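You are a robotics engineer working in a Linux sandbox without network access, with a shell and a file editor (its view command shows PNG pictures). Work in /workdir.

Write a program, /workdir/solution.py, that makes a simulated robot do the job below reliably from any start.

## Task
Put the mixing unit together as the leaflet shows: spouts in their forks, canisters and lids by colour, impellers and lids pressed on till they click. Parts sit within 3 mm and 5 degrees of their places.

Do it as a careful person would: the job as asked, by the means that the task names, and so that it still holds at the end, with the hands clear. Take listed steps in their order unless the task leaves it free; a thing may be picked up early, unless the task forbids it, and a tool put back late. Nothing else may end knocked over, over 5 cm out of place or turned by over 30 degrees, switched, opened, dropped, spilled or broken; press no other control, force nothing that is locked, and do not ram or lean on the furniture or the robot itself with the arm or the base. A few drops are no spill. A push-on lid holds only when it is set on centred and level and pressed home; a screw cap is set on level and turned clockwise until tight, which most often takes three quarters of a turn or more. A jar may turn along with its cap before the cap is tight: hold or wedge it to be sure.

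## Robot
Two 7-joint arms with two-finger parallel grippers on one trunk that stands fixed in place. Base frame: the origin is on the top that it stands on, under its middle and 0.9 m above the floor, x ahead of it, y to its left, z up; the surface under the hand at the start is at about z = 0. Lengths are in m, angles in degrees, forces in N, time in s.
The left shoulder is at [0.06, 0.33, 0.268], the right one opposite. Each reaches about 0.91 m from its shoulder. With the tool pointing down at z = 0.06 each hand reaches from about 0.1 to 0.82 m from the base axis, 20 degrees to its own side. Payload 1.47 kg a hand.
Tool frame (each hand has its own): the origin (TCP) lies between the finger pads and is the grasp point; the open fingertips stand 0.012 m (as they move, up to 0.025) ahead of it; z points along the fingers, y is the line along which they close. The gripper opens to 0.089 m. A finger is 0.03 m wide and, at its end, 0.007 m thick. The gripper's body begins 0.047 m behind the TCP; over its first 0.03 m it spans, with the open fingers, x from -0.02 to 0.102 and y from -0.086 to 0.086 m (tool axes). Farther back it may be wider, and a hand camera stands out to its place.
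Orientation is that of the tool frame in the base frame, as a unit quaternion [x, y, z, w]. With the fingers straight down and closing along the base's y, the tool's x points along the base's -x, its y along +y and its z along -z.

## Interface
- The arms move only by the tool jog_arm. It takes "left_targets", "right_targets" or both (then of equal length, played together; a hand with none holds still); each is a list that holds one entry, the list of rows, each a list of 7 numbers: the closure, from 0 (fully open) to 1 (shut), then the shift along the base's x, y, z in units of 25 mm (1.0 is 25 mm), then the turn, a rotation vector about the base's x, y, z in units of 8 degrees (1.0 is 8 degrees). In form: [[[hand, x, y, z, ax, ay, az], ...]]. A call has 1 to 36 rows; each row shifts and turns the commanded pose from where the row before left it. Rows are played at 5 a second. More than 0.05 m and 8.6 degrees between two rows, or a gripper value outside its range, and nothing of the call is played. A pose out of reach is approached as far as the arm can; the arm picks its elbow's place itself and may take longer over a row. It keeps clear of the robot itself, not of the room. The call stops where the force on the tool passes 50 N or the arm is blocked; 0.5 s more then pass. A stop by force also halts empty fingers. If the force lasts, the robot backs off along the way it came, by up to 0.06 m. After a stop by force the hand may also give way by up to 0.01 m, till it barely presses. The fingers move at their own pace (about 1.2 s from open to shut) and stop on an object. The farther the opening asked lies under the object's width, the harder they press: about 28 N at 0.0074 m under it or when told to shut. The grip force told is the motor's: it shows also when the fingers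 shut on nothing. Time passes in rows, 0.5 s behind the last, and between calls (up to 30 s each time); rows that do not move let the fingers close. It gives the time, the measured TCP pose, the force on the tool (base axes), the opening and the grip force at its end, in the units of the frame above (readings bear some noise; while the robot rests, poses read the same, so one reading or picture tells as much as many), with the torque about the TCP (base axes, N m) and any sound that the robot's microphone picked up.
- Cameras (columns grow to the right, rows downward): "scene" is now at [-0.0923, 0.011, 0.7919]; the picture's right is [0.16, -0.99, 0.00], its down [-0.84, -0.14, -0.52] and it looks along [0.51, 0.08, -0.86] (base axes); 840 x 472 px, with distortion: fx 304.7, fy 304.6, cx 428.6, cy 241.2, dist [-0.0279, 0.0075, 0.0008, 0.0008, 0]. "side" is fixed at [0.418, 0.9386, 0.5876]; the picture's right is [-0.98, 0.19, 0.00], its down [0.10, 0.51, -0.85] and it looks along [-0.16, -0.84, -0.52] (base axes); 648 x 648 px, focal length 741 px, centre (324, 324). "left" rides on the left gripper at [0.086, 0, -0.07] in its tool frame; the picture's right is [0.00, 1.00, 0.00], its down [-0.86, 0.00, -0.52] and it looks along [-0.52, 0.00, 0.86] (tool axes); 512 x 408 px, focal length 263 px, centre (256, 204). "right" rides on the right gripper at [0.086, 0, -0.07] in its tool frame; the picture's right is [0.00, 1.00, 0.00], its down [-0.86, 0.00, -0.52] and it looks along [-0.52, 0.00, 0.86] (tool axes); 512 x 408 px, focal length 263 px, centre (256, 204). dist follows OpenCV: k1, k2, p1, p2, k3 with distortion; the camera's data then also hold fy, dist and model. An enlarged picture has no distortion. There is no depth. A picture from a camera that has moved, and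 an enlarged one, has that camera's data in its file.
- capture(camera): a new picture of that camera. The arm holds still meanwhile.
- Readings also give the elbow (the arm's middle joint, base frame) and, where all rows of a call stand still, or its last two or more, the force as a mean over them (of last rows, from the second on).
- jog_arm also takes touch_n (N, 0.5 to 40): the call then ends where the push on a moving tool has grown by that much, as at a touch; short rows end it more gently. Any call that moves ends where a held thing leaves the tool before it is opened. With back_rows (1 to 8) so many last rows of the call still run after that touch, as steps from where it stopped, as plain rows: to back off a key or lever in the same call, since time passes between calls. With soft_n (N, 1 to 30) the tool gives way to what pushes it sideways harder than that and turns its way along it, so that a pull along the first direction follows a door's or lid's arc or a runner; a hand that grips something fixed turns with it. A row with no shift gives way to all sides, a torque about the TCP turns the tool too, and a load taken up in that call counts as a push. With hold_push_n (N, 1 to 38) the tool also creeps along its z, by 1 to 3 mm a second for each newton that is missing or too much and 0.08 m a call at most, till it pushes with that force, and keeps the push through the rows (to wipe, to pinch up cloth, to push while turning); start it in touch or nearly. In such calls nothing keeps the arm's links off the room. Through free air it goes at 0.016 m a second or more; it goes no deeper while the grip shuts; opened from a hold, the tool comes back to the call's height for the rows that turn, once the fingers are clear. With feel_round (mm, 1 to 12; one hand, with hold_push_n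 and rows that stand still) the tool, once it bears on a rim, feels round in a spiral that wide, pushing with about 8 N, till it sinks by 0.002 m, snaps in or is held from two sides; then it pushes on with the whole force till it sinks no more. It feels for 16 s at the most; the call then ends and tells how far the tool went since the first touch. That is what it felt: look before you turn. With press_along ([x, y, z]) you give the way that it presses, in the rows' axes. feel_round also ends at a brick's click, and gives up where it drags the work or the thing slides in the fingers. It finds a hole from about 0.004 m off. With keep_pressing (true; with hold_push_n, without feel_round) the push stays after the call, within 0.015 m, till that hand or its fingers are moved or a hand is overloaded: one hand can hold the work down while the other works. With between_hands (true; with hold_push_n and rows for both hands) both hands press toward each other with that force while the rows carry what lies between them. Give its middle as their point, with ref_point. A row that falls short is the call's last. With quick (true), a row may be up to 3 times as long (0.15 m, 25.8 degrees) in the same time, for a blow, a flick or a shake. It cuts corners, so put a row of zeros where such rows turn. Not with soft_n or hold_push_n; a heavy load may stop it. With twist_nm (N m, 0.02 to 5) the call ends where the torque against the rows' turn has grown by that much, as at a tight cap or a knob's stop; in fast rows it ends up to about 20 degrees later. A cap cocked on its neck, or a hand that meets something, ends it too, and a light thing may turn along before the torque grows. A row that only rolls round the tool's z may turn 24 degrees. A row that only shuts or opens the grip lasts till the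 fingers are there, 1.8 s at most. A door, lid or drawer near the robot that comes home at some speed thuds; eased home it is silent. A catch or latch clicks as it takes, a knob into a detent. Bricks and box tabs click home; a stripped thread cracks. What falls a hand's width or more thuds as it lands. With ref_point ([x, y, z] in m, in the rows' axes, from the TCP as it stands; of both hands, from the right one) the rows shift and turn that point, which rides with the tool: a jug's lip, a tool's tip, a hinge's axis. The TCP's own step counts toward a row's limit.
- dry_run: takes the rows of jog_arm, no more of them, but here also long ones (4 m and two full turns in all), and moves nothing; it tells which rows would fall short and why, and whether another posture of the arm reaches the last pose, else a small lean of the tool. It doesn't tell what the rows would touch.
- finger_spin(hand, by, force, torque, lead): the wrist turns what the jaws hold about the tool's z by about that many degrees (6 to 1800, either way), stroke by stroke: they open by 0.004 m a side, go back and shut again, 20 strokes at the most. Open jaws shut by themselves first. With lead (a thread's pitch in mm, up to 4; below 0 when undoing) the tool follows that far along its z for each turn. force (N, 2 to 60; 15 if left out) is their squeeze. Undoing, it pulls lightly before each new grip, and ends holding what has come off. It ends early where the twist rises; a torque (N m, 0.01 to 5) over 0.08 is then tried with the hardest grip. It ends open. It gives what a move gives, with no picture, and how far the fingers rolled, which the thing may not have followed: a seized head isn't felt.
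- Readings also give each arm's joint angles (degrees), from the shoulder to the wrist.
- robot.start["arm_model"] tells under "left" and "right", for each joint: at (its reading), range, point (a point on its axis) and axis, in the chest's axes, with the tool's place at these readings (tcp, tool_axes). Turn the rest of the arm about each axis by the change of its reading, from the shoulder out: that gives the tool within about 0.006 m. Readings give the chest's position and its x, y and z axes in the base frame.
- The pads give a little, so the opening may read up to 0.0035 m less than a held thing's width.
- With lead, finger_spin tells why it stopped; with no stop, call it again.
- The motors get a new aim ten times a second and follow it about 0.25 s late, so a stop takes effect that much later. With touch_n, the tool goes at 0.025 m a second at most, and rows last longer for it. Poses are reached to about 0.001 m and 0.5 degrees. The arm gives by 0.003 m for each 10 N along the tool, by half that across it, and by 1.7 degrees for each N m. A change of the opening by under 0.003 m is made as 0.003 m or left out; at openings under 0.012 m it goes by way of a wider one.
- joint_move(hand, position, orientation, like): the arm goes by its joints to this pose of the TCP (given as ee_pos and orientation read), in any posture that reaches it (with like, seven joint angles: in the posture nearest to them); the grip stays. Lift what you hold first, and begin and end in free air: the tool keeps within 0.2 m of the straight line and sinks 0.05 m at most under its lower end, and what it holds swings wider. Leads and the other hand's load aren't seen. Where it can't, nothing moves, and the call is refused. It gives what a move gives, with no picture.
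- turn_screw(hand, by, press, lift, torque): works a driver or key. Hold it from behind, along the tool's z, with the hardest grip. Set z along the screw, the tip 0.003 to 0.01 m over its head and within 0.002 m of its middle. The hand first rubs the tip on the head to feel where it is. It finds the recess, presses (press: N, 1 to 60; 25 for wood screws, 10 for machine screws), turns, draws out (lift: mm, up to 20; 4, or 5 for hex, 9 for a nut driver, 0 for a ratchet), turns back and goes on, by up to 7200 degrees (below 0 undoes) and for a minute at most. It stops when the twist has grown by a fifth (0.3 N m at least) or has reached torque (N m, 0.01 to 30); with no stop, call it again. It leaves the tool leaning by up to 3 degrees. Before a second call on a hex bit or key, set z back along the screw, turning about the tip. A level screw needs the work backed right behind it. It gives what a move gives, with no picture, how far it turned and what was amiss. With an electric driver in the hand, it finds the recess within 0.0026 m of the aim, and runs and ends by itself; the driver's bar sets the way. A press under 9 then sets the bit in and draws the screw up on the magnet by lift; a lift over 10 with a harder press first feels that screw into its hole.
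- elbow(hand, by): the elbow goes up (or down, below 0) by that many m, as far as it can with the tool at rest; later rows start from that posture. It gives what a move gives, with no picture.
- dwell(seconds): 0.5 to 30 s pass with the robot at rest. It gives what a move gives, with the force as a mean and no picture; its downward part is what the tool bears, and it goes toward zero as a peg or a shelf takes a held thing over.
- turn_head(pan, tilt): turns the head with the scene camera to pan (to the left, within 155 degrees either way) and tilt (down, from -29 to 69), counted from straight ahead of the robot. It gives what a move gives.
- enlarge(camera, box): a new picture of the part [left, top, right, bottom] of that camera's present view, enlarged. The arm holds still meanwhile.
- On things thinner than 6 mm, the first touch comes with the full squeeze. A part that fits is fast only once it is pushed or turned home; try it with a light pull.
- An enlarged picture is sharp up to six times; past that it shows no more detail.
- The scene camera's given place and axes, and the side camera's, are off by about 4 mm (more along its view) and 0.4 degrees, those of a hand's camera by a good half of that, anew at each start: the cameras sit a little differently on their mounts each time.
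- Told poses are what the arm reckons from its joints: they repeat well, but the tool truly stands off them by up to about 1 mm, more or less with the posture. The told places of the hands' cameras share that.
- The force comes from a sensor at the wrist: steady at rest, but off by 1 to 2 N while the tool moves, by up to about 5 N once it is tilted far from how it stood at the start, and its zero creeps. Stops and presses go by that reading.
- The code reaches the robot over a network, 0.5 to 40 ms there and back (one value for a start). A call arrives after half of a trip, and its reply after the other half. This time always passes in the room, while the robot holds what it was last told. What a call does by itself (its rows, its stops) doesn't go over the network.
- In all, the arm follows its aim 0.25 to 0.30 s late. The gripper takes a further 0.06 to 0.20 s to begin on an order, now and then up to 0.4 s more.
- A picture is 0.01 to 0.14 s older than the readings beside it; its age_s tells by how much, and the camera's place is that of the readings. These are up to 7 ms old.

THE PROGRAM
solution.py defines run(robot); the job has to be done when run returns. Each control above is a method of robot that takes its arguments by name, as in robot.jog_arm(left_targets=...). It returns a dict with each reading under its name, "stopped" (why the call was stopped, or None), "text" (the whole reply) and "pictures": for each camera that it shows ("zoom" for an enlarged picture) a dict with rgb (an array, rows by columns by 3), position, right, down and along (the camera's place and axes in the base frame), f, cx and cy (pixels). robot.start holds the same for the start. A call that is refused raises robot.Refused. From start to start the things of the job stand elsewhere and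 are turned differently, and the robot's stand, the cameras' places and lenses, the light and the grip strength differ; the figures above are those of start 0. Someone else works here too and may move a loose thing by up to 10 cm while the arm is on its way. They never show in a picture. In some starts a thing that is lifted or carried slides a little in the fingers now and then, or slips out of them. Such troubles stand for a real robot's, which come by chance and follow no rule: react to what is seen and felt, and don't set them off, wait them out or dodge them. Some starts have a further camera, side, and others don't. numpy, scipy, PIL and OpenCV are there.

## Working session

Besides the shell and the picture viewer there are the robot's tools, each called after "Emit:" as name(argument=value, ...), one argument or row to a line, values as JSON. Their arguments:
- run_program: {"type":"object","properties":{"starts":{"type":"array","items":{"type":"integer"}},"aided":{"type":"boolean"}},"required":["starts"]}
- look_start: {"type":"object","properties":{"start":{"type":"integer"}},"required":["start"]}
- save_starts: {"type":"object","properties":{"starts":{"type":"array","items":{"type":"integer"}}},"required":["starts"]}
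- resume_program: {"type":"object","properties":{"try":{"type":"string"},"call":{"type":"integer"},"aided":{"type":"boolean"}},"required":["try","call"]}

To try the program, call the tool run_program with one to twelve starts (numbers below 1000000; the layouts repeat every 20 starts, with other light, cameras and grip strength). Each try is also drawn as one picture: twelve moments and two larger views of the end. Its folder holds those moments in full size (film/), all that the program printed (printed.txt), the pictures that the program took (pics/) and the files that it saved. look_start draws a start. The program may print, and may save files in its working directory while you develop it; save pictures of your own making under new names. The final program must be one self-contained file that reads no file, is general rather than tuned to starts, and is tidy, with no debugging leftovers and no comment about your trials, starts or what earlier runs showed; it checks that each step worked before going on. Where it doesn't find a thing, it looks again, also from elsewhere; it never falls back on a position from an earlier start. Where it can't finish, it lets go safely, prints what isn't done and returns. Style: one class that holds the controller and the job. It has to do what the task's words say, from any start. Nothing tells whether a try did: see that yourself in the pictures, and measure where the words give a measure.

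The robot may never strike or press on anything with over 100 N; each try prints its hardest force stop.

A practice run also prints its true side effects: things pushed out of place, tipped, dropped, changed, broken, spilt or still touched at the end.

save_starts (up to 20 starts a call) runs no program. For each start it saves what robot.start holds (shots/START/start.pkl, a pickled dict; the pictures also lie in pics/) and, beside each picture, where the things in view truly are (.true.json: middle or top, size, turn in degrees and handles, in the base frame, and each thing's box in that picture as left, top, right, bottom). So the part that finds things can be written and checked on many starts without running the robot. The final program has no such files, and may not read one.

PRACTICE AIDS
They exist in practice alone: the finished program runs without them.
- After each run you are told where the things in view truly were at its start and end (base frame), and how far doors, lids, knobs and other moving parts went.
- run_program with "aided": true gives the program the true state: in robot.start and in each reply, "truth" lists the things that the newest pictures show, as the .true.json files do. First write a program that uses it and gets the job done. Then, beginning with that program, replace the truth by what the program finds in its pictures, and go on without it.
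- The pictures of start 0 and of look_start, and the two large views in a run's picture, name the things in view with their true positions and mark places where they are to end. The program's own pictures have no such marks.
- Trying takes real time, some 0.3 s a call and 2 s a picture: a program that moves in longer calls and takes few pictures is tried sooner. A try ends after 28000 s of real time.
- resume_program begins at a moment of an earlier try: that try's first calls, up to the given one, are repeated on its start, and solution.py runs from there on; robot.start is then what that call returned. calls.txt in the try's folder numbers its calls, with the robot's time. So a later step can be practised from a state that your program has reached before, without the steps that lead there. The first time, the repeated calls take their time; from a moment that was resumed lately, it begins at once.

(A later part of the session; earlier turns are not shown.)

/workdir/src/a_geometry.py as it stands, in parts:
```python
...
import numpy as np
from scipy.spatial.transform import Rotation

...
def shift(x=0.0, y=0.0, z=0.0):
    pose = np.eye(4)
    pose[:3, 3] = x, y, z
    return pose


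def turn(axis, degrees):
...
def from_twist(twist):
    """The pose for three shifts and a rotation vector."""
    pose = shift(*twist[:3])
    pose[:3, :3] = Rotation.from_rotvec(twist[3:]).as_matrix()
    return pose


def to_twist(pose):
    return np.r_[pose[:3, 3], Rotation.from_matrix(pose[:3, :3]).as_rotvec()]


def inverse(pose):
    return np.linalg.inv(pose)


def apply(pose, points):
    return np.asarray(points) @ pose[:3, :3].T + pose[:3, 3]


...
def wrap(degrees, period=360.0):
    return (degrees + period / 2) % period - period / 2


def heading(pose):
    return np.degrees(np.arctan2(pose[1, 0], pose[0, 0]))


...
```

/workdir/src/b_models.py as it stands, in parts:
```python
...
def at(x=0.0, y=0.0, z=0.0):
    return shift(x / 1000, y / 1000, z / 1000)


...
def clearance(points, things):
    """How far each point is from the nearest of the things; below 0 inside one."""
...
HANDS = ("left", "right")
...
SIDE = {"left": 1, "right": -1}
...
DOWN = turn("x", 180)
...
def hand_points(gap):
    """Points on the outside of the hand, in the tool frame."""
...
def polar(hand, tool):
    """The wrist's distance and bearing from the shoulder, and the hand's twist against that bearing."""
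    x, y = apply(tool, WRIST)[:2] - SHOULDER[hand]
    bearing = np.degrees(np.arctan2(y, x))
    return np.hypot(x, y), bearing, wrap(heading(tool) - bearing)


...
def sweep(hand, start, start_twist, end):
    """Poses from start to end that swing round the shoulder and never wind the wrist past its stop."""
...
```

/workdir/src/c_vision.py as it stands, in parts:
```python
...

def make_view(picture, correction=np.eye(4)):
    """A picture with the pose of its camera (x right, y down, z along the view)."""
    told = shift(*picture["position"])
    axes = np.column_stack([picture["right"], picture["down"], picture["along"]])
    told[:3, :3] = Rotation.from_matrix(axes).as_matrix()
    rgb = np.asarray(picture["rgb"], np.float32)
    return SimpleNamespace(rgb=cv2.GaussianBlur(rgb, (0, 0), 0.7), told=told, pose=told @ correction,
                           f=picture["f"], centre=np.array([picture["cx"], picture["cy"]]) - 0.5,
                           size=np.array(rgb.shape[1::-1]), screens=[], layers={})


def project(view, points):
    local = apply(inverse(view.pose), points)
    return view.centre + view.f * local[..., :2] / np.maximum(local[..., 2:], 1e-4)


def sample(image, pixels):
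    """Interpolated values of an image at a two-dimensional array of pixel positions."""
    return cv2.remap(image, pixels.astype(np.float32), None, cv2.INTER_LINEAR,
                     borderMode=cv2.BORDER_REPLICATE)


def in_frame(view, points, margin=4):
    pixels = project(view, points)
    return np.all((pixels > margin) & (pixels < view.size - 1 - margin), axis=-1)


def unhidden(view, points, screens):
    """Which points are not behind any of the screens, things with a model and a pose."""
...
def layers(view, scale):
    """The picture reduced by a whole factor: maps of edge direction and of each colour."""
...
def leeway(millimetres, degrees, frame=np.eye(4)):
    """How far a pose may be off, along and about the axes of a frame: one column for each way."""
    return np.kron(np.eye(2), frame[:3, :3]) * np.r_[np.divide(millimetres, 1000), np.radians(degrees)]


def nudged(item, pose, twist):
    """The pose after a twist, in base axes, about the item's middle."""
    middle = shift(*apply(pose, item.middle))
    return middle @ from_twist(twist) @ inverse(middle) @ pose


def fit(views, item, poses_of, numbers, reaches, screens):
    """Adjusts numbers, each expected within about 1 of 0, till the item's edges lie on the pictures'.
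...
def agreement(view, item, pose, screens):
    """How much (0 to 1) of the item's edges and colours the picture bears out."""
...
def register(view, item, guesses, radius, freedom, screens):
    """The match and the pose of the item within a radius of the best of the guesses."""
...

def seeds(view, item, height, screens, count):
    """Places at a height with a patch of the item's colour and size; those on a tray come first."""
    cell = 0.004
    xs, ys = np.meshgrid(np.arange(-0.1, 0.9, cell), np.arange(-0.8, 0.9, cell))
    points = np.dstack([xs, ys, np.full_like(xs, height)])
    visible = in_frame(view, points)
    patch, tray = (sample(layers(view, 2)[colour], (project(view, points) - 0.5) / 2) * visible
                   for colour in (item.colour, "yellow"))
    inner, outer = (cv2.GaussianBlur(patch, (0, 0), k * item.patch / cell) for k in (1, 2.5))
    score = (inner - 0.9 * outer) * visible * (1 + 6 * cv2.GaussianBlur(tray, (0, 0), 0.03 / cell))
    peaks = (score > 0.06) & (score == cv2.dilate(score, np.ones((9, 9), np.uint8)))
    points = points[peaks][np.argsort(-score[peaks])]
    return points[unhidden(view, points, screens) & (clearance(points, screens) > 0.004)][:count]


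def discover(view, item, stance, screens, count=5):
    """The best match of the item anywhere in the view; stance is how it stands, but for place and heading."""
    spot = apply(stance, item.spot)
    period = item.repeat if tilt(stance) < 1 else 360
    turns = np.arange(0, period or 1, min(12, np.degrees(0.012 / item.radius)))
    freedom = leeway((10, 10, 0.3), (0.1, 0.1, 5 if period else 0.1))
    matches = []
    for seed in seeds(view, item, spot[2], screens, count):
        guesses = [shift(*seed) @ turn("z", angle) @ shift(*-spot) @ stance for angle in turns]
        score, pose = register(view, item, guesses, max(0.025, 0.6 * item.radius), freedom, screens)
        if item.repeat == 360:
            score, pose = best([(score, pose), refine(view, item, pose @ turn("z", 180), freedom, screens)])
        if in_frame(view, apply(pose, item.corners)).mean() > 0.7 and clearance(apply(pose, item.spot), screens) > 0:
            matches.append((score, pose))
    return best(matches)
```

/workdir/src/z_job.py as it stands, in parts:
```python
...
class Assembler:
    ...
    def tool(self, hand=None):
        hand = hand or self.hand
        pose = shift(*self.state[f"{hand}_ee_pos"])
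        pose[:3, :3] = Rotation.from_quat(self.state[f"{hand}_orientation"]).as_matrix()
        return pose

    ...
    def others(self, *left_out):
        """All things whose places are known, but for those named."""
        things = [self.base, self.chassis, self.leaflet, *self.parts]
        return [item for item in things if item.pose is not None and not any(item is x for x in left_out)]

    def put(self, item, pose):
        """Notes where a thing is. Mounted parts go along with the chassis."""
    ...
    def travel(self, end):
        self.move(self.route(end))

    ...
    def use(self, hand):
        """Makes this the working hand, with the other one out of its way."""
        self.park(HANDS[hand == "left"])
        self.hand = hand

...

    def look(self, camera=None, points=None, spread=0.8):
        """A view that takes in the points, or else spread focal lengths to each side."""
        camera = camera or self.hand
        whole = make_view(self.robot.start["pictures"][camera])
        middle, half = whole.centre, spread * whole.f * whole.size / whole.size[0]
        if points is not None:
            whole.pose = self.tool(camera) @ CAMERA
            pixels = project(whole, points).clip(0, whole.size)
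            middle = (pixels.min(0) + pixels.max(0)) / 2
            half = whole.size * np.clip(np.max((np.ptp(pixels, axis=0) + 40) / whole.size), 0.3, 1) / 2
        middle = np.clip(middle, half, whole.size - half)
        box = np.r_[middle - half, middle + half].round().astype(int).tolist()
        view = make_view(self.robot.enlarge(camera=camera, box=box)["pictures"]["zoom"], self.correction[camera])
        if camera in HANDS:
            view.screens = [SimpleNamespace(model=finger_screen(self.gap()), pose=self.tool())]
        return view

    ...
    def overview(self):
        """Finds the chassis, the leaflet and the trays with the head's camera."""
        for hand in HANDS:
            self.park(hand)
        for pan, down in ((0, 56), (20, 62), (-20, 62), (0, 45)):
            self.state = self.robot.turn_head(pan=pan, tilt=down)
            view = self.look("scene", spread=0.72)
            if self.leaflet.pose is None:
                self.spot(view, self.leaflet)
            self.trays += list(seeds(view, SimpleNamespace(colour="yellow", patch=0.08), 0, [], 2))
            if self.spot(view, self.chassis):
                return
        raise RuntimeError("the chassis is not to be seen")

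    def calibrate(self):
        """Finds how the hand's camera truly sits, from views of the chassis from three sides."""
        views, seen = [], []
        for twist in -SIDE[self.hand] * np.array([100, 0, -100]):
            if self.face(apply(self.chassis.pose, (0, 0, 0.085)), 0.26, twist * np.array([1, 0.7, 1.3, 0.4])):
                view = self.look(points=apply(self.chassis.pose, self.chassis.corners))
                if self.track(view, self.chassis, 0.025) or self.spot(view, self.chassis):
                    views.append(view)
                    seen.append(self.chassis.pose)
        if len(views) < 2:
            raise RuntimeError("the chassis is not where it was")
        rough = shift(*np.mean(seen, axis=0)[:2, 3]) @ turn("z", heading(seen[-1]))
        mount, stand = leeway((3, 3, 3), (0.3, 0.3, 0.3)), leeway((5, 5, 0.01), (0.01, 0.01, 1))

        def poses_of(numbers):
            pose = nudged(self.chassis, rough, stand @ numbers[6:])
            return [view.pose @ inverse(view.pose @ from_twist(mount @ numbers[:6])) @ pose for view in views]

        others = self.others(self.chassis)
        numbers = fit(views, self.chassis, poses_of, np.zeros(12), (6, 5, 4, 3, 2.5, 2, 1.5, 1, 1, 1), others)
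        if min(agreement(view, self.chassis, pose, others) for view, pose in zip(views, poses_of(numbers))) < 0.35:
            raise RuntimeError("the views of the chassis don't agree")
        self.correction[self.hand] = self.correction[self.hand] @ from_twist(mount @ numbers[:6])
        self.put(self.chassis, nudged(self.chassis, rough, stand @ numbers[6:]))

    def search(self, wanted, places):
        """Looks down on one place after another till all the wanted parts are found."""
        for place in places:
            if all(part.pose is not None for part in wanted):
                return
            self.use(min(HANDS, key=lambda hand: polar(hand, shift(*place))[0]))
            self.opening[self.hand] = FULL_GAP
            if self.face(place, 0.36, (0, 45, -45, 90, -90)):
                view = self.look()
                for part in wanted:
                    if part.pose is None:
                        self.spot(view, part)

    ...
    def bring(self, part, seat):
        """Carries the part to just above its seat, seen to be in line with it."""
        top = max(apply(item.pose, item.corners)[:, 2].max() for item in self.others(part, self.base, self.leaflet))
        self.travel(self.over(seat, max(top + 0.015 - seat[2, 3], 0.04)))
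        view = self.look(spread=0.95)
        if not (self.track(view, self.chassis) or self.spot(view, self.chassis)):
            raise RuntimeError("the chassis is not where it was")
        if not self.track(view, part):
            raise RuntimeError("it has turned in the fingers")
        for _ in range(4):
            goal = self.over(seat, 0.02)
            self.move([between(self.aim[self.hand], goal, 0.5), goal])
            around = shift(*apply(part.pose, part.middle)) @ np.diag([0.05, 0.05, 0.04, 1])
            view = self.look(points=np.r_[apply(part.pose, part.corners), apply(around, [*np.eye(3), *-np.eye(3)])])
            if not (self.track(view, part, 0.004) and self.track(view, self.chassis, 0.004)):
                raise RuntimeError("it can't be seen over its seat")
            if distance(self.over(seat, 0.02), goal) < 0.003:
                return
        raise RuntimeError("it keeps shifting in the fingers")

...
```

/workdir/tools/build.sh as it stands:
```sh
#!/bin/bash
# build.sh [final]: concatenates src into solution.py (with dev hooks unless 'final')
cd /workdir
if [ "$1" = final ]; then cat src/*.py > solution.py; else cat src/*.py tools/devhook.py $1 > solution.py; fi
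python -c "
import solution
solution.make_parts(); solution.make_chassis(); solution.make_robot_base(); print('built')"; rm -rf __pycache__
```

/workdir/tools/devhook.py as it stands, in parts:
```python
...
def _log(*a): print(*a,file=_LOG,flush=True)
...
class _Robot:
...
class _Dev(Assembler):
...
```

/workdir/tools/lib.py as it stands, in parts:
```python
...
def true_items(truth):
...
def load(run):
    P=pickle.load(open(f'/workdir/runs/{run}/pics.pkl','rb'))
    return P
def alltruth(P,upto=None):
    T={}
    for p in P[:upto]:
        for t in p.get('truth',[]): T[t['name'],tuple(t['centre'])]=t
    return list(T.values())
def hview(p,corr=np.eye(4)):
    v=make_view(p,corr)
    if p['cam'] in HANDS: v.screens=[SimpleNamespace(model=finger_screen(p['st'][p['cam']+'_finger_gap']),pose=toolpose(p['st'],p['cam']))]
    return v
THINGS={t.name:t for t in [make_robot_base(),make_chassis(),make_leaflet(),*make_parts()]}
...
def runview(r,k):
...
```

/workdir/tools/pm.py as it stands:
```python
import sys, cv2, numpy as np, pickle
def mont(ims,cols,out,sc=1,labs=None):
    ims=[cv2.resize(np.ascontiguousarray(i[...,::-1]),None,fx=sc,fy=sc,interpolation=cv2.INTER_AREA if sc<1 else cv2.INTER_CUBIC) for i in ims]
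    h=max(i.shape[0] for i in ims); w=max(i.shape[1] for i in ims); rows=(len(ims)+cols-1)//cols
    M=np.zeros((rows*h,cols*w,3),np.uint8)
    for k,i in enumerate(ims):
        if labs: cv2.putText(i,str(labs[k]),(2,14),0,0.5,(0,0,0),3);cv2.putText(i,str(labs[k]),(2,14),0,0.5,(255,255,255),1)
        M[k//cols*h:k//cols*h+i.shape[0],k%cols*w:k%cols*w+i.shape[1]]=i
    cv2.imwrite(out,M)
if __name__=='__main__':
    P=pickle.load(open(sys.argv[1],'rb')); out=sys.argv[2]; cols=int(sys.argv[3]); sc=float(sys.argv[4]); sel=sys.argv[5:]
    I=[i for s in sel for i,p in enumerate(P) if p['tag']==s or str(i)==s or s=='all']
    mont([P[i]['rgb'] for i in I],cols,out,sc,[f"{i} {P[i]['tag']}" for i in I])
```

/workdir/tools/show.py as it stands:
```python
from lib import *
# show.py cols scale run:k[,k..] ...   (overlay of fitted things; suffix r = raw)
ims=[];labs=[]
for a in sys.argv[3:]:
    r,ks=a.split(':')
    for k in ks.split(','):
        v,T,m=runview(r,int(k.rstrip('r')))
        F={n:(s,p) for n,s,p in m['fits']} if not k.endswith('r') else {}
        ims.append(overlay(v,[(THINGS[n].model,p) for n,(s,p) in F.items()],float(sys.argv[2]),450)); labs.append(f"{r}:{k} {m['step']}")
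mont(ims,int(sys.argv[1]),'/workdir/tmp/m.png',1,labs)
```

View /workdir/tmp/m.png

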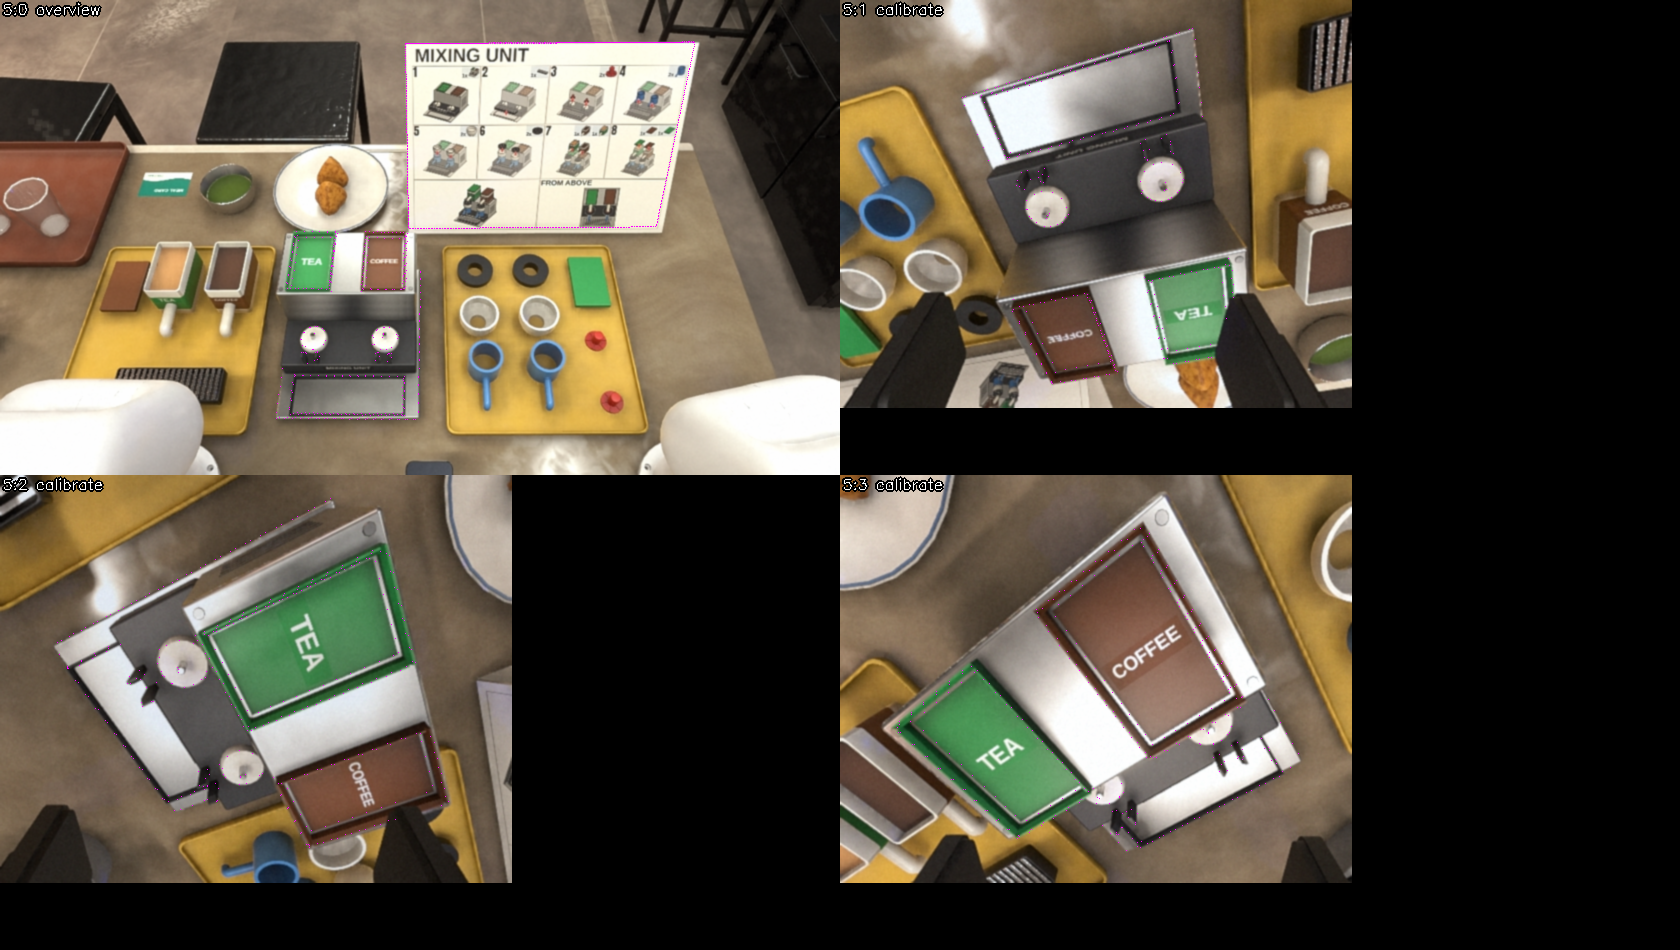

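```bash
cd /workdir && python - <<'E'
s=open('src/z_job.py').read()
i=s.index('        rough = shift(*np.mean(seen'); j=s.index('    def search(')
s=s[:i]+'''        score, correction, pose = camera_error(views, self.chassis, seen, self.others(self.chassis))
        if score < 0.3:
            raise RuntimeError("the views of the chassis don't agree")
        self.correction[self.hand] = self.correction[self.hand] @ correction
        self.put(self.chassis, pose)

'''+s[j:]
open('src/z_job.py','w').write(s)
s=open('src/c_vision.py').read()
s+='''

def camera_error(views, item, seen, screens):
    """Reconciles the poses at which one camera saw a thing on the bench in several views.

    Returns the worst view's match, the camera's offset from its told pose, and the thing's pose."""
    mount, stand = leeway((3, 3, 3), (0.3, 0.3, 0.3)), leeway((10, 10, 0.01), (0.01, 0.01, 1))

    def poses_of(numbers):
        pose = nudged(item, seen[-1], stand @ numbers[6:])
        return [view.pose @ inverse(view.pose @ from_twist(mount @ numbers[:6])) @ pose for view in views]

    def misfit(numbers):
        corners = item.corners[::20]
        errors = [project(view, apply(a, corners)) - project(view, apply(b, corners))
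                  for view, a, b in zip(views, poses_of(numbers), seen)]
        return np.r_[np.ravel(errors) / 3, numbers]

    numbers = least_squares(misfit, np.zeros(12)).x
    numbers = fit(views, item, poses_of, numbers, (4, 4, 3, 3, 2.5, 2.5, 2, 2, 1.5, 1.5, 1, 1, 1, 1), screens)
    score = min(agreement(view, item, pose, screens) for view, pose in zip(views, poses_of(numbers)))
    return score, from_twist(mount @ numbers[:6]), nudged(item, seen[-1], stand @ numbers[6:])
'''
open('src/c_vision.py','w').write(s)
s=open('src/a_geometry.py').read()
s=s.replace('from scipy.spatial','from scipy.optimize import least_squares\nfrom scipy.spatial')
open('src/a_geometry.py','w').write(s)
E
cat >> tools/lib.py <<'E'
def tw(T): t=to_twist(T); return np.r_[t[:3]*1000,np.degrees(t[3:])]
E
cd tools; cat > cal.py <<'E'
from lib import *
for ks in ((1,2,3),(5,6,7),(8,9,10)):
    V=[runview(5,k) for k in ks]
    sc,c,p=camera_error([v[0] for v in V],THINGS['chassis'],[v[2]['fits'][-1][2] for v in V],[])
    print(round(sc,2),tw(c),p[:3,3]*1000,heading(p))
for s in (20,22,26,29,31,33,39):
    P=load(f'006_start{s}'); ch=[i for i in true_items(alltruth(P)) if i.kind=='chassis'][0]
    for ks in ((3,4,5),(7,8,9)):
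        V=[hview(P[k]) for k in ks]
        seen=[register(v,ch,[ch.pose],0.025,leeway((5,5,.5),(.1,.1,2)),[])[1] for v in V]
        sc,c,p=camera_error(V,ch,seen,[])
        print(s,round(sc,2),tw(c),tw(inverse(ch.pose)@p)[[0,1,5]])
v,T,m=runview(5,4)
it=THINGS['tea cover']; print(seeds(v,it,0.02,list(T.values()),8)); print(discover(v,it,at(z=4),list(T.values())))
E
python cal.py; python show.py 2 1.3 5:4
```

```text
0.45 [ 2.65  1.4  -0.15  0.31  0.1  -0.  ] [269.64 111.1   -0.04] 179.81844426858495
0.43 [ 0.08 -1.78 -1.21  0.33 -0.22 -0.14] [270.86 109.03  -0.02] -179.9899242722339
0.47 [ 0.39 -1.64 -1.68  0.32 -0.27 -0.18] [270.37 109.2    0.16] -179.98963874555142
20 0.59 [ 1.43 -1.05 -0.98  0.21  0.12  0.03] [ 1.31  0.4  -0.48]
20 0.58 [ 1.51  2.6  -1.95  0.26  0.13 -0.02] [-0.57 -0.3  -0.76]
22 0.48 [ 0.47  1.76  1.28 -0.06  0.08  0.06] [ 0.73 -0.51  0.07]
22 0.59 [-1.06  2.53 -0.06  0.18 -0.03  0.02] [-1.12 -0.05  0.24]
26 0.4 [-1.93  2.19 -0.69 -0.01 -0.02  0.06] [-0.25 -0.38  0.02]
26 0.4 [-0.55  2.7  -0.94  0.07  0.14  0.08] [-1.1  -1.17 -0.05]
29 0.61 [-0.62 -0.03 -2.6   0.31 -0.07 -0.01] [1.35 1.3  0.08]
29 0.47 [ 0.33 -0.43  1.27 -0.04  0.1   0.05] [ 0.93 -0.3  -0.06]
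31 0.59 [-1.61  0.71 -0.39  0.13 -0.01  0.01] [ 0.81  0.64 -0.19]
31 0.53 [ 2.07  0.    0.88  0.04  0.07 -0.01] [ 0.66 -1.28 -0.04]
33 0.53 [ 1.19  2.76 -1.18  0.07  0.26  0.14] [0.31 0.32 0.01]
33 0.48 [-0.7   2.96 -2.35  0.13 -0.14 -0.09] [ 0.21 -0.34 -0.07]
39 0.49 [ 0.81  0.29 -4.38  0.1   0.09  0.04] [-0.38 -0.55 -0.17]
39 0.43 [ 0.19  1.1   0.83 -0.08 -0.27 -0.15] [1.28 0.23 0.34]
[[ 0.37 -0.17  0.02]
 [ 0.24 -0.16  0.02]
 [ 0.24 -0.08  0.02]
 [ 0.04 -0.03  0.02]
 [ 0.1  -0.4   0.02]
 [ 0.26  0.01  0.02]
 [ 0.46 -0.3   0.02]]
(0.12395387887954712, array([[ 1.  ,  0.  ,  0.  ,  0.22],
       [-0.  ,  1.  , -0.  , -0.16],
       [-0.  ,  0.  ,  1.  ,  0.  ],
       [ 0.  ,  0.  ,  0.  ,  1.  ]]))
```

View /workdir/tmp/m.png

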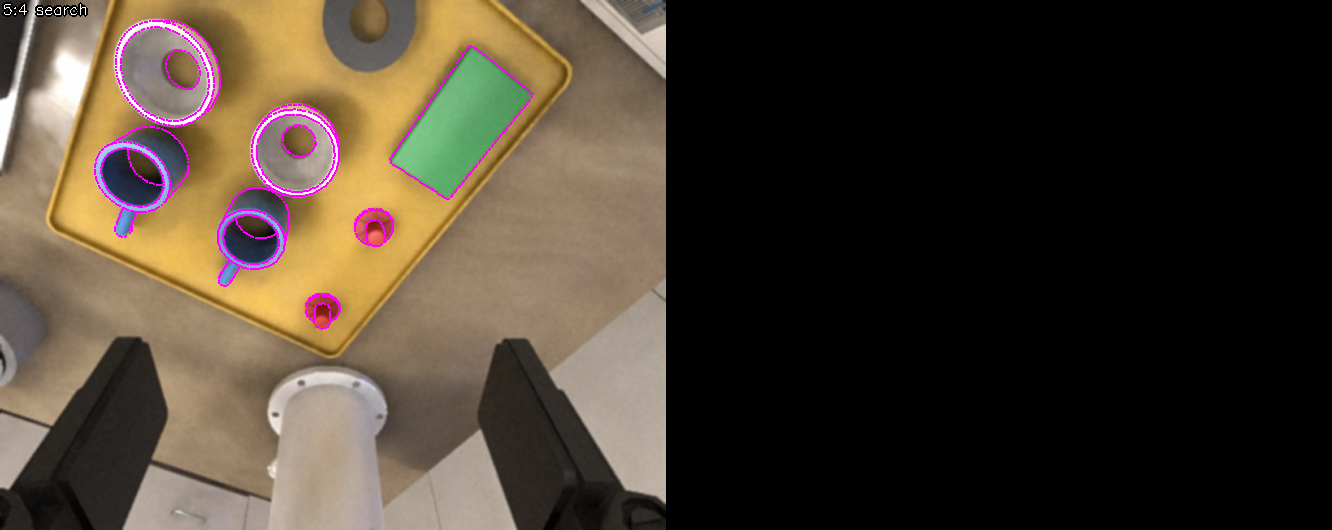

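```bash
cd /workdir && python - <<'E'
s=open('src/c_vision.py').read()
i=s.index('def seeds('); j=s.index('def discover(')
s=s[:i]+'''def from_above(view, colour, height):
    """A grid of points at a height over the bench, and how well each matches a colour in the view."""
    xs, ys = np.meshgrid(np.arange(-0.1, 0.9, CELL), np.arange(-0.8, 0.9, CELL))
    points = np.dstack([xs, ys, np.full_like(xs, height)])
    return points, sample(layers(view, 2)[colour], (project(view, points) - 0.5) / 2) * in_frame(view, points)


def tray_middles(view):
    points, yellow = from_above(view, "yellow", 0)
    mask = cv2.morphologyEx((yellow > 0.5).astype(np.uint8), cv2.MORPH_CLOSE, np.ones((5, 5), np.uint8))
    return [points[top + height // 2, left + width // 2]
            for left, top, width, height, area in cv2.connectedComponentsWithStats(mask)[2][1:]
            if area * CELL ** 2 > 0.012]


def seeds(view, item, height, screens, count):
    """Places at a height with a patch of the item's colour and size; those on a tray come first."""
    points, patch = from_above(view, item.colour, height)
    inner, outer = (cv2.GaussianBlur(patch, (0, 0), k * item.patch / CELL) for k in (1, 2.5))
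    tray = cv2.GaussianBlur(from_above(view, "yellow", height)[1], (0, 0), 0.03 / CELL)
    score = (inner - 0.9 * outer) * (1 + 6 * tray) * in_frame(view, points)
    peaks = (score > 0.06) & (score == cv2.dilate(score, np.ones((9, 9), np.uint8)))
    points = points[peaks][np.argsort(-score[peaks])]
    return points[unhidden(view, points, screens) & (clearance(points, screens) > 0.004)][:count]


'''+s[j:]
s=s.replace('''}


def make_view''','''}
CELL = 0.004


def make_view''')
open('src/c_vision.py','w').write(s)
s=open('src/z_job.py').read()
s=s.replace('list(seeds(view, SimpleNamespace(colour="yellow", patch=0.08), 0, [], 2))','tray_middles(view)')
s=s.replace('points=None, spread=0.8','points=None, spread=0.95').replace('self.look(spread=0.95)','self.look()')
open('src/z_job.py','w').write(s)
E
tools/build.sh
```

```text
built
```

Emit:
run_program(
  starts=[5],
)

```text
start 5: the program ran to its end; ended at 73 s after 53 calls; force stops 0; side effects: none; picture: runs/008_start5/film.png
truly, at the start (base frame, m): mixer chassis middle [0.27, 0.11, 0.063], turned -90.0 degrees; mixer drip pan middle [0.195, 0.36, 0.014], turned -90.0 degrees; blue whipper chamber middle [0.204, -0.08, 0.025], turned -90.0 degrees; white mixer funnel middle [0.293, -0.075, 0.023], turned -90.0 degrees; black steam cover middle [0.38, -0.075, 0.012], turned -90.0 degrees; green tea canister middle [0.33, 0.38, 0.039], turned -90.0 degrees; blue whipper chamber middle [0.204, -0.165, 0.025], turned -90.0 degrees; white mixer funnel middle [0.293, -0.162, 0.023], turned -90.0 degrees; black steam cover middle [0.38, -0.162, 0.012], turned -90.0 degrees; brown coffee canister middle [0.331, 0.293, 0.039], turned -90.0 degrees; red impeller middle [0.174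, -0.254, 0.015], turned -145.0 degrees; green canister lid middle [0.36, -0.25, 0.012], turned -90.0 degrees; red impeller middle [0.265, -0.247, 0.015], turned -90.0 degrees; brown canister lid middle [0.355, 0.467, 0.012], turned -90.0 degrees; mixing unit leaflet middle [0.555, -0.18, 0.133], turned -90.0 degrees; samosa middle [0.52, 0.165, 0.032], turned 90.0 degrees
truly, at the end (base frame, m): mixer chassis middle [0.27, 0.11, 0.063], turned -90.0 degrees; mixer drip pan middle [0.195, 0.36, 0.014], turned -90.0 degrees; blue whipper chamber middle [0.204, -0.08, 0.025], turned -90.0 degrees; white mixer funnel middle [0.293, -0.075, 0.023], turned -90.0 degrees; black steam cover middle [0.38, -0.075, 0.012], turned -90.0 degrees; green tea canister middle [0.33, 0.38, 0.039], turned -90.0 degrees; blue whipper chamber middle [0.204, -0.165, 0.025], turned -90.0 degrees; white mixer funnel middle [0.293, -0.162, 0.023], turned -90.0 degrees; black steam cover middle [0.38, -0.162, 0.012], turned -90.0 degrees; brown coffee canister middle [0.331, 0.293, 0.039], turned -90.0 degrees; red impeller middle [0.174, -0.254, 0.015], turned -145.0 degrees; green canister lid middle [0.36, -0.25, 0.012], turned -90.0 degrees; red impeller middle [0.265, -0.247, 0.015], turned -90.0 degrees; brown canister lid middle [0.355, 0.467, 0.012], turned -90.0 degrees; chai jug middle [0.25, 0.691, 0.05], turned 90.0 degrees; sugar cube middle [0.243, 0.836, 0.01], turned 90.0 degrees
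pan: no hand can take it where it lies
```

```bash
cd /workdir && sed -n '/MOUNT/,$p' runs/008_start5/log.txt | cut -c1-250 | head -70
```

```text
MOUNT PAN left
 take pan left
 plan pan left
  #31 t71.7 jog_arm left_targets=10 [249.6, 659.4, 299.9] F [0.1, 0.0, 0.2] g 0.0889 J [4, -34, -50, 123, -25, 81, -57]  
  #32 dry {'right hand would fall short': 'row 15, 16 (row 15: the arm would meet the other arm; short by 0.148 m and 0.0 degrees; no clear posture reaches the last pose from here)'}
  #33 dry {'left hand would fall short': "row 11 (row 11: the arm would meet the robot's body; short by 0.012 m and 0.0 degrees; no clear posture reaches the last pose from here; it does with the tool turned by [0.0, 12.0, -9.0] degrees about the bas
  #34 dry {'right hand would fall short': 'row 13, 14, 15, 16 (row 13: the arm is stretched; short by 0.063 m and 3.0 degrees; no clear posture reaches the last pose from here)'}
  #35 dry {'right hand would fall short': 'row 15, 16 (row 15: the arm would meet the other arm; short by 0.143 m and 0.0 degrees; no clear posture reaches the last pose from here; it does with the tool turned by [0.0, 27.0, 12.0] degrees about the b
  #36 dry {'left hand would fall short': "row 7, 8 (row 7: the arm would meet the robot's body; short by 0.015 m and 0.0 degrees; no clear posture reaches the last pose from here)"}
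  #37 dry {'left hand would fall short': "row 8 (row 8: the arm would meet the robot's body; short by 0.01 m and 0.0 degrees; no clear posture reaches the last pose from here; it does with the tool turned by [-11.0, 9.0, -6.0] degrees about the base 
  #38 dry {'right hand would fall short': 'row 11, 12, 13, 14, 15, 16 (row 11: the arm is stretched; short by 0.072 m and 3.0 degrees; no clear posture reaches the last pose from here)'}
  #39 dry {'right hand would fall short': 'row 15, 16 (row 15: the arm would meet the other arm; short by 0.148 m and 0.0 degrees; no clear posture reaches the last pose from here)'}
  #40 dry {'left hand would fall short': 'row 11 (row 11: joint 4 at its end (1 is at the shoulder); short by 0.01 m and 0.0 degrees; no clear posture reaches the last pose from here; it does with the tool turned by [0.0, 15.0, -3.0] degrees about th
  #41 dry {'right hand would fall short': 'row 13, 14, 15, 16 (row 13: the arm is stretched; short by 0.063 m and 4.0 degrees; no clear posture reaches the last pose from here)'}
  #42 dry {'right hand would fall short': 'row 14, 15, 16 (row 14: the arm would meet the other arm; short by 0.015 m and 1.0 degrees; no clear posture reaches the last pose from here; it does with the tool turned by [0.0, 27.0, 12.0] degrees about t
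  #43 dry {'left hand would fall short': "row 8 (row 8: the arm would meet the robot's body; short by 0.069 m and 0.0 degrees; no clear posture reaches the last pose from here; it does with the tool turned by [-21.0, 21.0, -4.0] degrees about the bas
  #44 dry {'left hand would fall short': "row 9, 10, 11 (row 9: the arm would meet the robot's body; short by 0.009 m and 1.0 degrees; no clear posture reaches the last pose from here)"}
  #45 dry {'left hand would fall short': "row 6, 7, 8 (row 6: the arm would meet the robot's body; short by 0.023 m and 5.0 degrees; no clear posture reaches the last pose from here; it does with the tool turned by [-21.0, 21.0, 0.0] degrees about th
  #46 dry {'left hand would fall short': "row 9, 10, 11 (row 9: the arm would meet the robot's body; short by 0.014 m and 5.0 degrees; no clear posture reaches the last pose from here; it does with the tool turned by [0.0, 30.0, 0.0] degrees about th
  #47 dry {'right hand would fall short': 'row 11, 12, 13, 14, 15, 16 (row 11: the arm is stretched; short by 0.052 m and 4.0 degrees; no clear posture reaches the last pose from here)'}
  #48 dry {'right hand would fall short': 'row 10, 11, 12, 13, 14, 15, 16, 17 (row 10: the arm is stretched; short by 0.084 m and 4.0 degrees; no clear posture reaches the last pose from here)'}
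  #49 dry {'left hand would fall short': "row 9, 10, 11 (row 9: the arm would meet the robot's body; short by 0.013 m and 5.0 degrees; no clear posture reaches the last pose from here)"}
  #50 dry {'left hand would fall short': "row 6, 7, 8 (row 6: the arm would meet the robot's body; short by 0.028 m and 7.0 degrees; no clear posture reaches the last pose from here; it does with the tool turned by [-21.0, 21.0, 4.0] degrees about th
  #51 dry {'left hand would fall short': "row 9, 10, 11 (row 9: the arm would meet the robot's body; short by 0.023 m and 6.0 degrees; no clear posture reaches the last pose from here; it does with the tool turned by [0.0, 29.0, 6.0] degrees about th
  #52 dry {'right hand would fall short': 'row 10, 11, 12, 13, 14, 15, 16, 17 (row 10: the arm is stretched; short by 0.039 m and 3.0 degrees; no clear posture reaches the last pose from here)'}
 !! no hand can take it where it lies
  #53 pic 9 right f269
END mounted 0 sim 71.7 real 92 cpu 19
```

```bash
cd /workdir/tools && cat >> lib.py <<'E'
def layout(i):
    T={}
    for f in glob.glob(f'/workdir/shots/{i}/pics/*.true.json'):
        for t in json.load(open(f))['things']: T[(t['name'],tuple(t['centre']))]=t
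    return true_items(T.values())
E
python - <<'E'
from lib import *
for i in range(20):
    out=[]
    L=layout(i)
    for it in L:
        for h in HANDS:
            r,b,t=polar(h,it.pose)
            if r<0.215 and it.kind!='chassis': out.append(f"{it.kind} r{r*1000:.0f} b{b*SIDE[h]:.0f}"+(f" tw{wrap(t,it.repeat):.0f}" if it.repeat else ''))
    print(i,len(L),'; '.join(out))
E
cd ..; cat > tmp/exp.py <<'E'
def run(robot):
    _A[0]=A=_Dev(_Robot(robot)); A._step=''
    A.use('left')
    def test(tool,start):
        way=[tool@shift(z=-0.07),tool]
        rows,_=A.rows(sweep(A.hand,A.aim[A.hand],polar(A.hand,A.aim[A.hand])[2],way[0])[::3]+way,1,90)
        r=robot.dry_run(**{A.hand+'_targets':[rows]}); t=r.get(A.hand+' hand would fall short')
        if not t: return '  ok '
        c='B' if "robot's body" in t else 'O' if 'other arm' in t else 'S' if 'stretched' in t else t[t.index('joint ')+6] if 'joint ' in t else '?'
        if c=='?': _log(t)
        return f"{c}{float(t.split('short by ')[1].split()[0])*1000:3.0f}"+(' ' if 'no clear' in t else '*')
    for op in (0.06,0.026):
        A.opening['left']=op
        A.travel(shift(0.33,0.33,0.2)@DOWN)
        for tw in (0,45,90,135):
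            _log('op',op,'twist',tw)
            for lean in (0,12,24,36):
                _log(f'{lean:3d}',*[test(shift(0.06+r,0.33,0.015)@turn('y',lean)@turn('z',tw)@shift(z=0.024)@DOWN,0) for r in (0.09,0.10,0.12,0.14,0.16,0.18,0.2,0.22)])
    A.use('right')
    for op in (0.026,):
        A.opening['right']=op
        A.travel(shift(0.33,0.2,0.22)@turn('z',60)@DOWN)
        for b in (0,-40):
          for tw in (0,90):
            _log('right op',op,'bearing',b,'heading',tw+b)
            for lean in (0,12,24,36):
                _log(f'{lean:3d}',*[test(shift(0.06,0.33,0.015)@turn('z',b)@shift(r)@turn('y',lean)@turn('z',tw)@shift(z=0.024)@DOWN,0) for r in (0.09,0.10,0.12,0.14,0.16,0.18,0.2,0.22)])
E
tools/build.sh tmp/exp.py
```

```text
0 14 pan r138 b13 tw-13; impeller r169 b-26
1 14 pan r186 b-6 tw6; chamber r203 b-42 tw-47; impeller r142 b-12
2 14 pan r213 b20 tw70; chamber r210 b-35 tw141; impeller r202 b-6
3 14 
4 14 pan r138 b13 tw-13; impeller r154 b-33
5 14 pan r138 b13 tw-13; impeller r137 b-34
6 14 pan r143 b18 tw2; chamber r186 b-41 tw161; impeller r147 b-9; impeller r208 b-9
7 14 pan r156 b28 tw-23; impeller r119 b-40
8 14 pan r202 b23 tw-23
9 14 pan r187 b9 tw-9; impeller r162 b-28
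10 14 pan r157 b31 tw-31; impeller r187 b-52
11 14 pan r186 b-6 tw6; impeller r175 b-14
12 14 pan r138 b13 tw-13; impeller r166 b-20
13 14 pan r108 b-12 tw9; chamber r201 b-35 tw145; impeller r98 b-20; impeller r184 b-12
14 14 pan r186 b-6 tw6; chamber r173 b-30 tw66; impeller r162 b-6
15 14 pan r186 b-6 tw6; impeller r198 b-3
16 14 pan r161 b39 tw-39; impeller r186 b-46
17 14 pan r187 b9 tw-9; impeller r198 b-25
18 14 pan r138 b13 tw-13; impeller r139 b-36; impeller r202 b-20
19 14 pan r134 b21 tw-28; chamber r201 b-35 tw145; impeller r107 b-32; impeller r174 b-8
built
```

Emit:
run_program(
  starts=[5],
  aided=true,
)

```text
start 5: the program ran to its end; ended at 32 s after 390 calls; force stops 0; side effects: none; picture: runs/009_start5/film.png
truly, at the start (base frame, m): mixer chassis middle [0.27, 0.11, 0.063], turned -90.0 degrees; mixer drip pan middle [0.195, 0.36, 0.014], turned -90.0 degrees; blue whipper chamber middle [0.204, -0.08, 0.025], turned -90.0 degrees; white mixer funnel middle [0.293, -0.075, 0.023], turned -90.0 degrees; black steam cover middle [0.38, -0.075, 0.012], turned -90.0 degrees; green tea canister middle [0.33, 0.38, 0.039], turned -90.0 degrees; blue whipper chamber middle [0.204, -0.165, 0.025], turned -90.0 degrees; white mixer funnel middle [0.293, -0.162, 0.023], turned -90.0 degrees; black steam cover middle [0.38, -0.162, 0.012], turned -90.0 degrees; brown coffee canister middle [0.331, 0.293, 0.039], turned -90.0 degrees; red impeller middle [0.174, -0.254, 0.015], turned -145.0 degrees; green canister lid middle [0.36, -0.25, 0.012], turned -90.0 degrees; red impeller middle [0.265, -0.247, 0.015], turned -90.0 degrees; brown canister lid middle [0.355, 0.467, 0.012], turned -90.0 degrees; mixing unit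 leaflet middle [0.555, -0.18, 0.133], turned -90.0 degrees; samosa middle [0.52, 0.165, 0.032], turned 90.0 degrees
truly, at the end (base frame, m): mixer chassis middle [0.27, 0.11, 0.063], turned -90.0 degrees; mixer drip pan middle [0.195, 0.36, 0.014], turned -90.0 degrees; blue whipper chamber middle [0.204, -0.08, 0.025], turned -90.0 degrees; white mixer funnel middle [0.293, -0.075, 0.023], turned -90.0 degrees; black steam cover middle [0.38, -0.075, 0.012], turned -90.0 degrees; green tea canister middle [0.33, 0.38, 0.039], turned -90.0 degrees; blue whipper chamber middle [0.204, -0.165, 0.025], turned -90.0 degrees; white mixer funnel middle [0.293, -0.162, 0.023], turned -90.0 degrees; black steam cover middle [0.38, -0.162, 0.012], turned -90.0 degrees; brown coffee canister middle [0.331, 0.293, 0.039], turned -90.0 degrees; red impeller middle [0.174, -0.254, 0.015], turned -145.0 degrees; green canister lid middle [0.36, -0.25, 0.012], turned -90.0 degrees; red impeller middle [0.265, -0.247, 0.015], turned -90.0 degrees; brown canister lid middle [0.355, 0.467, 0.012], turned -90.0 degrees; chai jug middle [0.25, 0.691, 0.05], turned 90.0 degrees; samosa middle [0.52, 0.165, 0.032], turned 90.0 degrees
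```

```bash
cd /workdir && cut -c1-200 runs/009_start5/log.txt | head -90
```

```text
  #1 t5.5 jog_arm right_targets=24 [249.9, -659.5, 300.1] F [0.3, 0.2, 0.0] g 0.0889 J [11, -39, -54, 122, -30, 84, -52]  
  #2 t11.9 jog_arm left_targets=26 [330.0, 330.0, 199.4] F [0.1, 0.1, -0.1] g 0.06 J [14, -41, -12, 156, -9, 65, 8]  
op 0.06 twist 0
  0 B 43  B 30  2 10  2 59* 2 24*   ok    ok    ok 
 12 B 41  B 25    ok    ok    ok    ok    ok    ok 
 24   ok    ok    ok    ok    ok    ok    ok    ok 
 36   ok    ok    ok    ok    ok    ok    ok    ok 
op 0.06 twist 45
  0 2 34  2 23  2  9  2 59* 2 24*   ok    ok    ok 
 12 B  3  B 69    ok    ok    ok    ok    ok    ok 
 24 B 63  B 38    ok    ok    ok    ok    ok    ok 
 36 B 36  B 19    ok    ok    ok    ok    ok    ok 
op 0.06 twist 90
  0 B  4  B 48  B 35  B 11  2 24*   ok    ok    ok 
 12 B 28  B 17  B 61    ok    ok    ok    ok    ok 
 24 B 64  B 51    ok    ok    ok    ok    ok    ok 
 36 B 41  B 25    ok    ok    ok    ok    ok    ok 
op 0.06 twist 135
  0 B 30  B 20  2 10  4 70* 4 47* B 12    ok    ok 
 12 B 71  B 69    ok    ok    ok    ok    ok    ok 
 24 B 61  B 37    ok    ok    ok    ok    ok    ok 
 36 B 36  B 19    ok    ok    ok    ok    ok    ok 
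  #3 t15.2 jog_arm left_targets=3 [330.2, 329.9, 199.5] F [0.0, -0.1, 0.0] g 0.0258 J [14, -41, -12, 156, -9, 65, 8]  
op 0.026 twist 0
  0 B 43  B 30  2  9  2 59* 2 24*   ok    ok    ok 
 12 B 41  B 26    ok    ok    ok    ok    ok    ok 
 24 B 19    ok    ok    ok    ok    ok    ok    ok 
 36   ok    ok    ok    ok    ok    ok    ok    ok 
op 0.026 twist 45
  0 B  5  2 24  2  9  2 59* 2 24*   ok    ok    ok 
 12 B  5  B 42    ok    ok    ok    ok    ok    ok 
 24 B 44  B 19    ok    ok    ok    ok    ok    ok 
 36 B 26  B  9    ok    ok    ok    ok    ok    ok 
op 0.026 twist 90
  0 B 39  B 22  B  7  2 59  2 24*   ok    ok    ok 
 12 B  4  B  9  B  7    ok    ok    ok    ok    ok 
 24 B 42  B 18    ok    ok    ok    ok    ok    ok 
 36 B 22  B  6    ok    ok    ok    ok    ok    ok 
op 0.026 twist 135
  0 B 32  B 23  2 10  4 69* 4 47* B 12    ok    ok 
 12 B  5  B 44    ok    ok    ok    ok    ok    ok 
 24 B 44  B 19    ok    ok    ok    ok    ok    ok 
 36 B 26  B  9    ok    ok    ok    ok    ok    ok 
  #4 t21.0 jog_arm left_targets=13 [249.3, 658.8, 299.0] F [0.1, -0.2, 0.0] g 0.0889 J [5, -35, -50, 124, -27, 81, -55]  
  #5 t29.8 jog_arm right_targets=36 [375.5, 162.7, 225.1] F [0.1, 0.3, 0.4] g 0.0258 J [77, 24, -25, 88, 11, 70, -8]  
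  #6 t30.9 jog_arm right_targets=3 [330.0, 199.5, 221.6] F [0.0, 0.4, 0.0] g 0.0258 J [82, 26, -24, 85, 12, 71, -4]  
right op 0.026 bearing 0 heading 0
  0 O 43  O 33  O  9    ok    ok    ok    ok    ok 
 12 O 55  B 26    ok    ok    ok    ok    ok    ok 
 24 B 19    ok    ok    ok  S 10* S 28* S 44  S 55 
 36   ok  S 12* S 32* S 50  S 65  S 75  S 83  S  9 
right op 0.026 bearing 0 heading 90
  0 O 15  B  4  B 24  B 15    ok    ok    ok    ok 
 12 B 18  B 10  B 10    ok    ok    ok    ok    ok 
 24 B 42  B 17    ok    ok    ok  S 15* S 23  S 30 
 36 B 22  B  6  S 14* S 21  S 28  S 33  S 39  S 44 
right op 0.026 bearing -40 heading -40
  0 O 16  O  7  O 13    ok    ok    ok    ok    ok 
 12 B 38    ok    ok    ok    ok    ok    ok    ok 
 24   ok    ok    ok    ok    ok    ok    ok    ok 
 36   ok    ok    ok    ok    ok    ok    ok    ok 
right op 0.026 bearing -40 heading 50
  0 O 14  O 37  O 18  B 12    ok    ok    ok    ok 
 12 B 14  B  3  B  4    ok    ok    ok    ok    ok 
 24 B 29  B  6    ok    ok    ok    ok    ok    ok 
 36 B 13    ok    ok    ok    ok    ok    ok    ok 
```

```bash
cd /workdir; cat > tmp/exp.py <<'E'
def run(robot):
    _A[0]=A=_Dev(_Robot(robot)); A._step=''
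    A.use('left')
    def test(tool):
        way=[tool@shift(z=-0.07),tool]
        rows,_=A.rows(sweep(A.hand,A.aim[A.hand],polar(A.hand,A.aim[A.hand])[2],way[0])[:-1:2]+way,1,90)
        r=robot.dry_run(**{A.hand+'_targets':[rows]}); t=r.get(A.hand+' hand would fall short')
        cl=clearance(apply(tool,hand_points(0.06)[:-20]),[A.base]).min()
        own=f'({polar(A.hand,tool)[0]*1000:3.0f},{cl*1000:3.0f})'
        if not t: return own+'  ok  '
        c='B' if "robot's body" in t else 'O' if 'other arm' in t else 'S' if 'stretched' in t else t[t.index('joint ')+6] if 'joint ' in t else '?'
        return own+f"{c}{float(t.split('short by ')[1].split()[0])*1000:3.0f}"+(' ' if 'no clear' in t else '*')+('h' if ',' in t.split('(')[0] else ' ')
    A.opening['left']=0.06
    A.travel(shift(0.33,0.43,0.2)@DOWN)
    for px,py in ((0.135,0.03),(0.107,0.017)):
      for cam in (1,-1):
        for off in (0.022,0.06):
            _log('pan',px,py,'cam',cam,'off',off)
            for roll in (0,8,16):
                _log(f'{roll:3d}',*[test(shift(0.06+px,0.33+py+off,0.017)@turn('y',roll)@turn('x',-lean)@turn('z',90*cam)@shift(-0.016*cam*(lean>0),0,0.0234)@DOWN) for lean in (0,12,24,36,45)])
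E
tools/build.sh tmp/exp.py
```

```text
built
```

Emit:
resume_program(
  try="009_start5",
  call=1,
)

```text
start 5: the program ran to its end; ended at 15 s after 122 calls; force stops 0; side effects: none; picture: runs/010_start5/film.png
truly, at the start (base frame, m): mixer chassis middle [0.27, 0.11, 0.063], turned -90.0 degrees; mixer drip pan middle [0.195, 0.36, 0.014], turned -90.0 degrees; blue whipper chamber middle [0.204, -0.08, 0.025], turned -90.0 degrees; white mixer funnel middle [0.293, -0.075, 0.023], turned -90.0 degrees; black steam cover middle [0.38, -0.075, 0.012], turned -90.0 degrees; green tea canister middle [0.33, 0.38, 0.039], turned -90.0 degrees; blue whipper chamber middle [0.204, -0.165, 0.025], turned -90.0 degrees; white mixer funnel middle [0.293, -0.162, 0.023], turned -90.0 degrees; black steam cover middle [0.38, -0.162, 0.012], turned -90.0 degrees; brown coffee canister middle [0.331, 0.293, 0.039], turned -90.0 degrees; red impeller middle [0.174, -0.254, 0.015], turned -145.0 degrees; green canister lid middle [0.36, -0.25, 0.012], turned -90.0 degrees; red impeller middle [0.265, -0.247, 0.015], turned -90.0 degrees; brown canister lid middle [0.355, 0.467, 0.012], turned -90.0 degrees; mixing unit leaflet middle [0.555, -0.18, 0.133], turned -90.0 degrees; samosa middle [0.52, 0.165, 0.032], turned 90.0 degrees
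truly, at the end (base frame, m): mixer chassis middle [0.27, 0.11, 0.063], turned -90.0 degrees; mixer drip pan middle [0.195, 0.36, 0.014], turned -90.0 degrees; blue whipper chamber middle [0.204, -0.08, 0.025], turned -90.0 degrees; white mixer funnel middle [0.293, -0.075, 0.023], turned -90.0 degrees; black steam cover middle [0.38, -0.075, 0.012], turned -90.0 degrees; green tea canister middle [0.33, 0.38, 0.039], turned -90.0 degrees; blue whipper chamber middle [0.204, -0.165, 0.025], turned -90.0 degrees; white mixer funnel middle [0.293, -0.162, 0.023], turned -90.0 degrees; black steam cover middle [0.38, -0.162, 0.012], turned -90.0 degrees; brown coffee canister middle [0.331, 0.293, 0.039], turned -90.0 degrees; red impeller middle [0.174, -0.254, 0.015], turned -145.0 degrees; green canister lid middle [0.36, -0.25, 0.012], turned -90.0 degrees; red impeller middle [0.265, -0.247, 0.015], turned -90.0 degrees; brown canister lid middle [0.355, 0.467, 0.012], turned -90.0 degrees; yellow canister tray middle [0.28, 0.38, 0.006], turned -90.0 degrees; chai glass middle [0.477, 0.626, 0.048], turned 90.0 degrees
```

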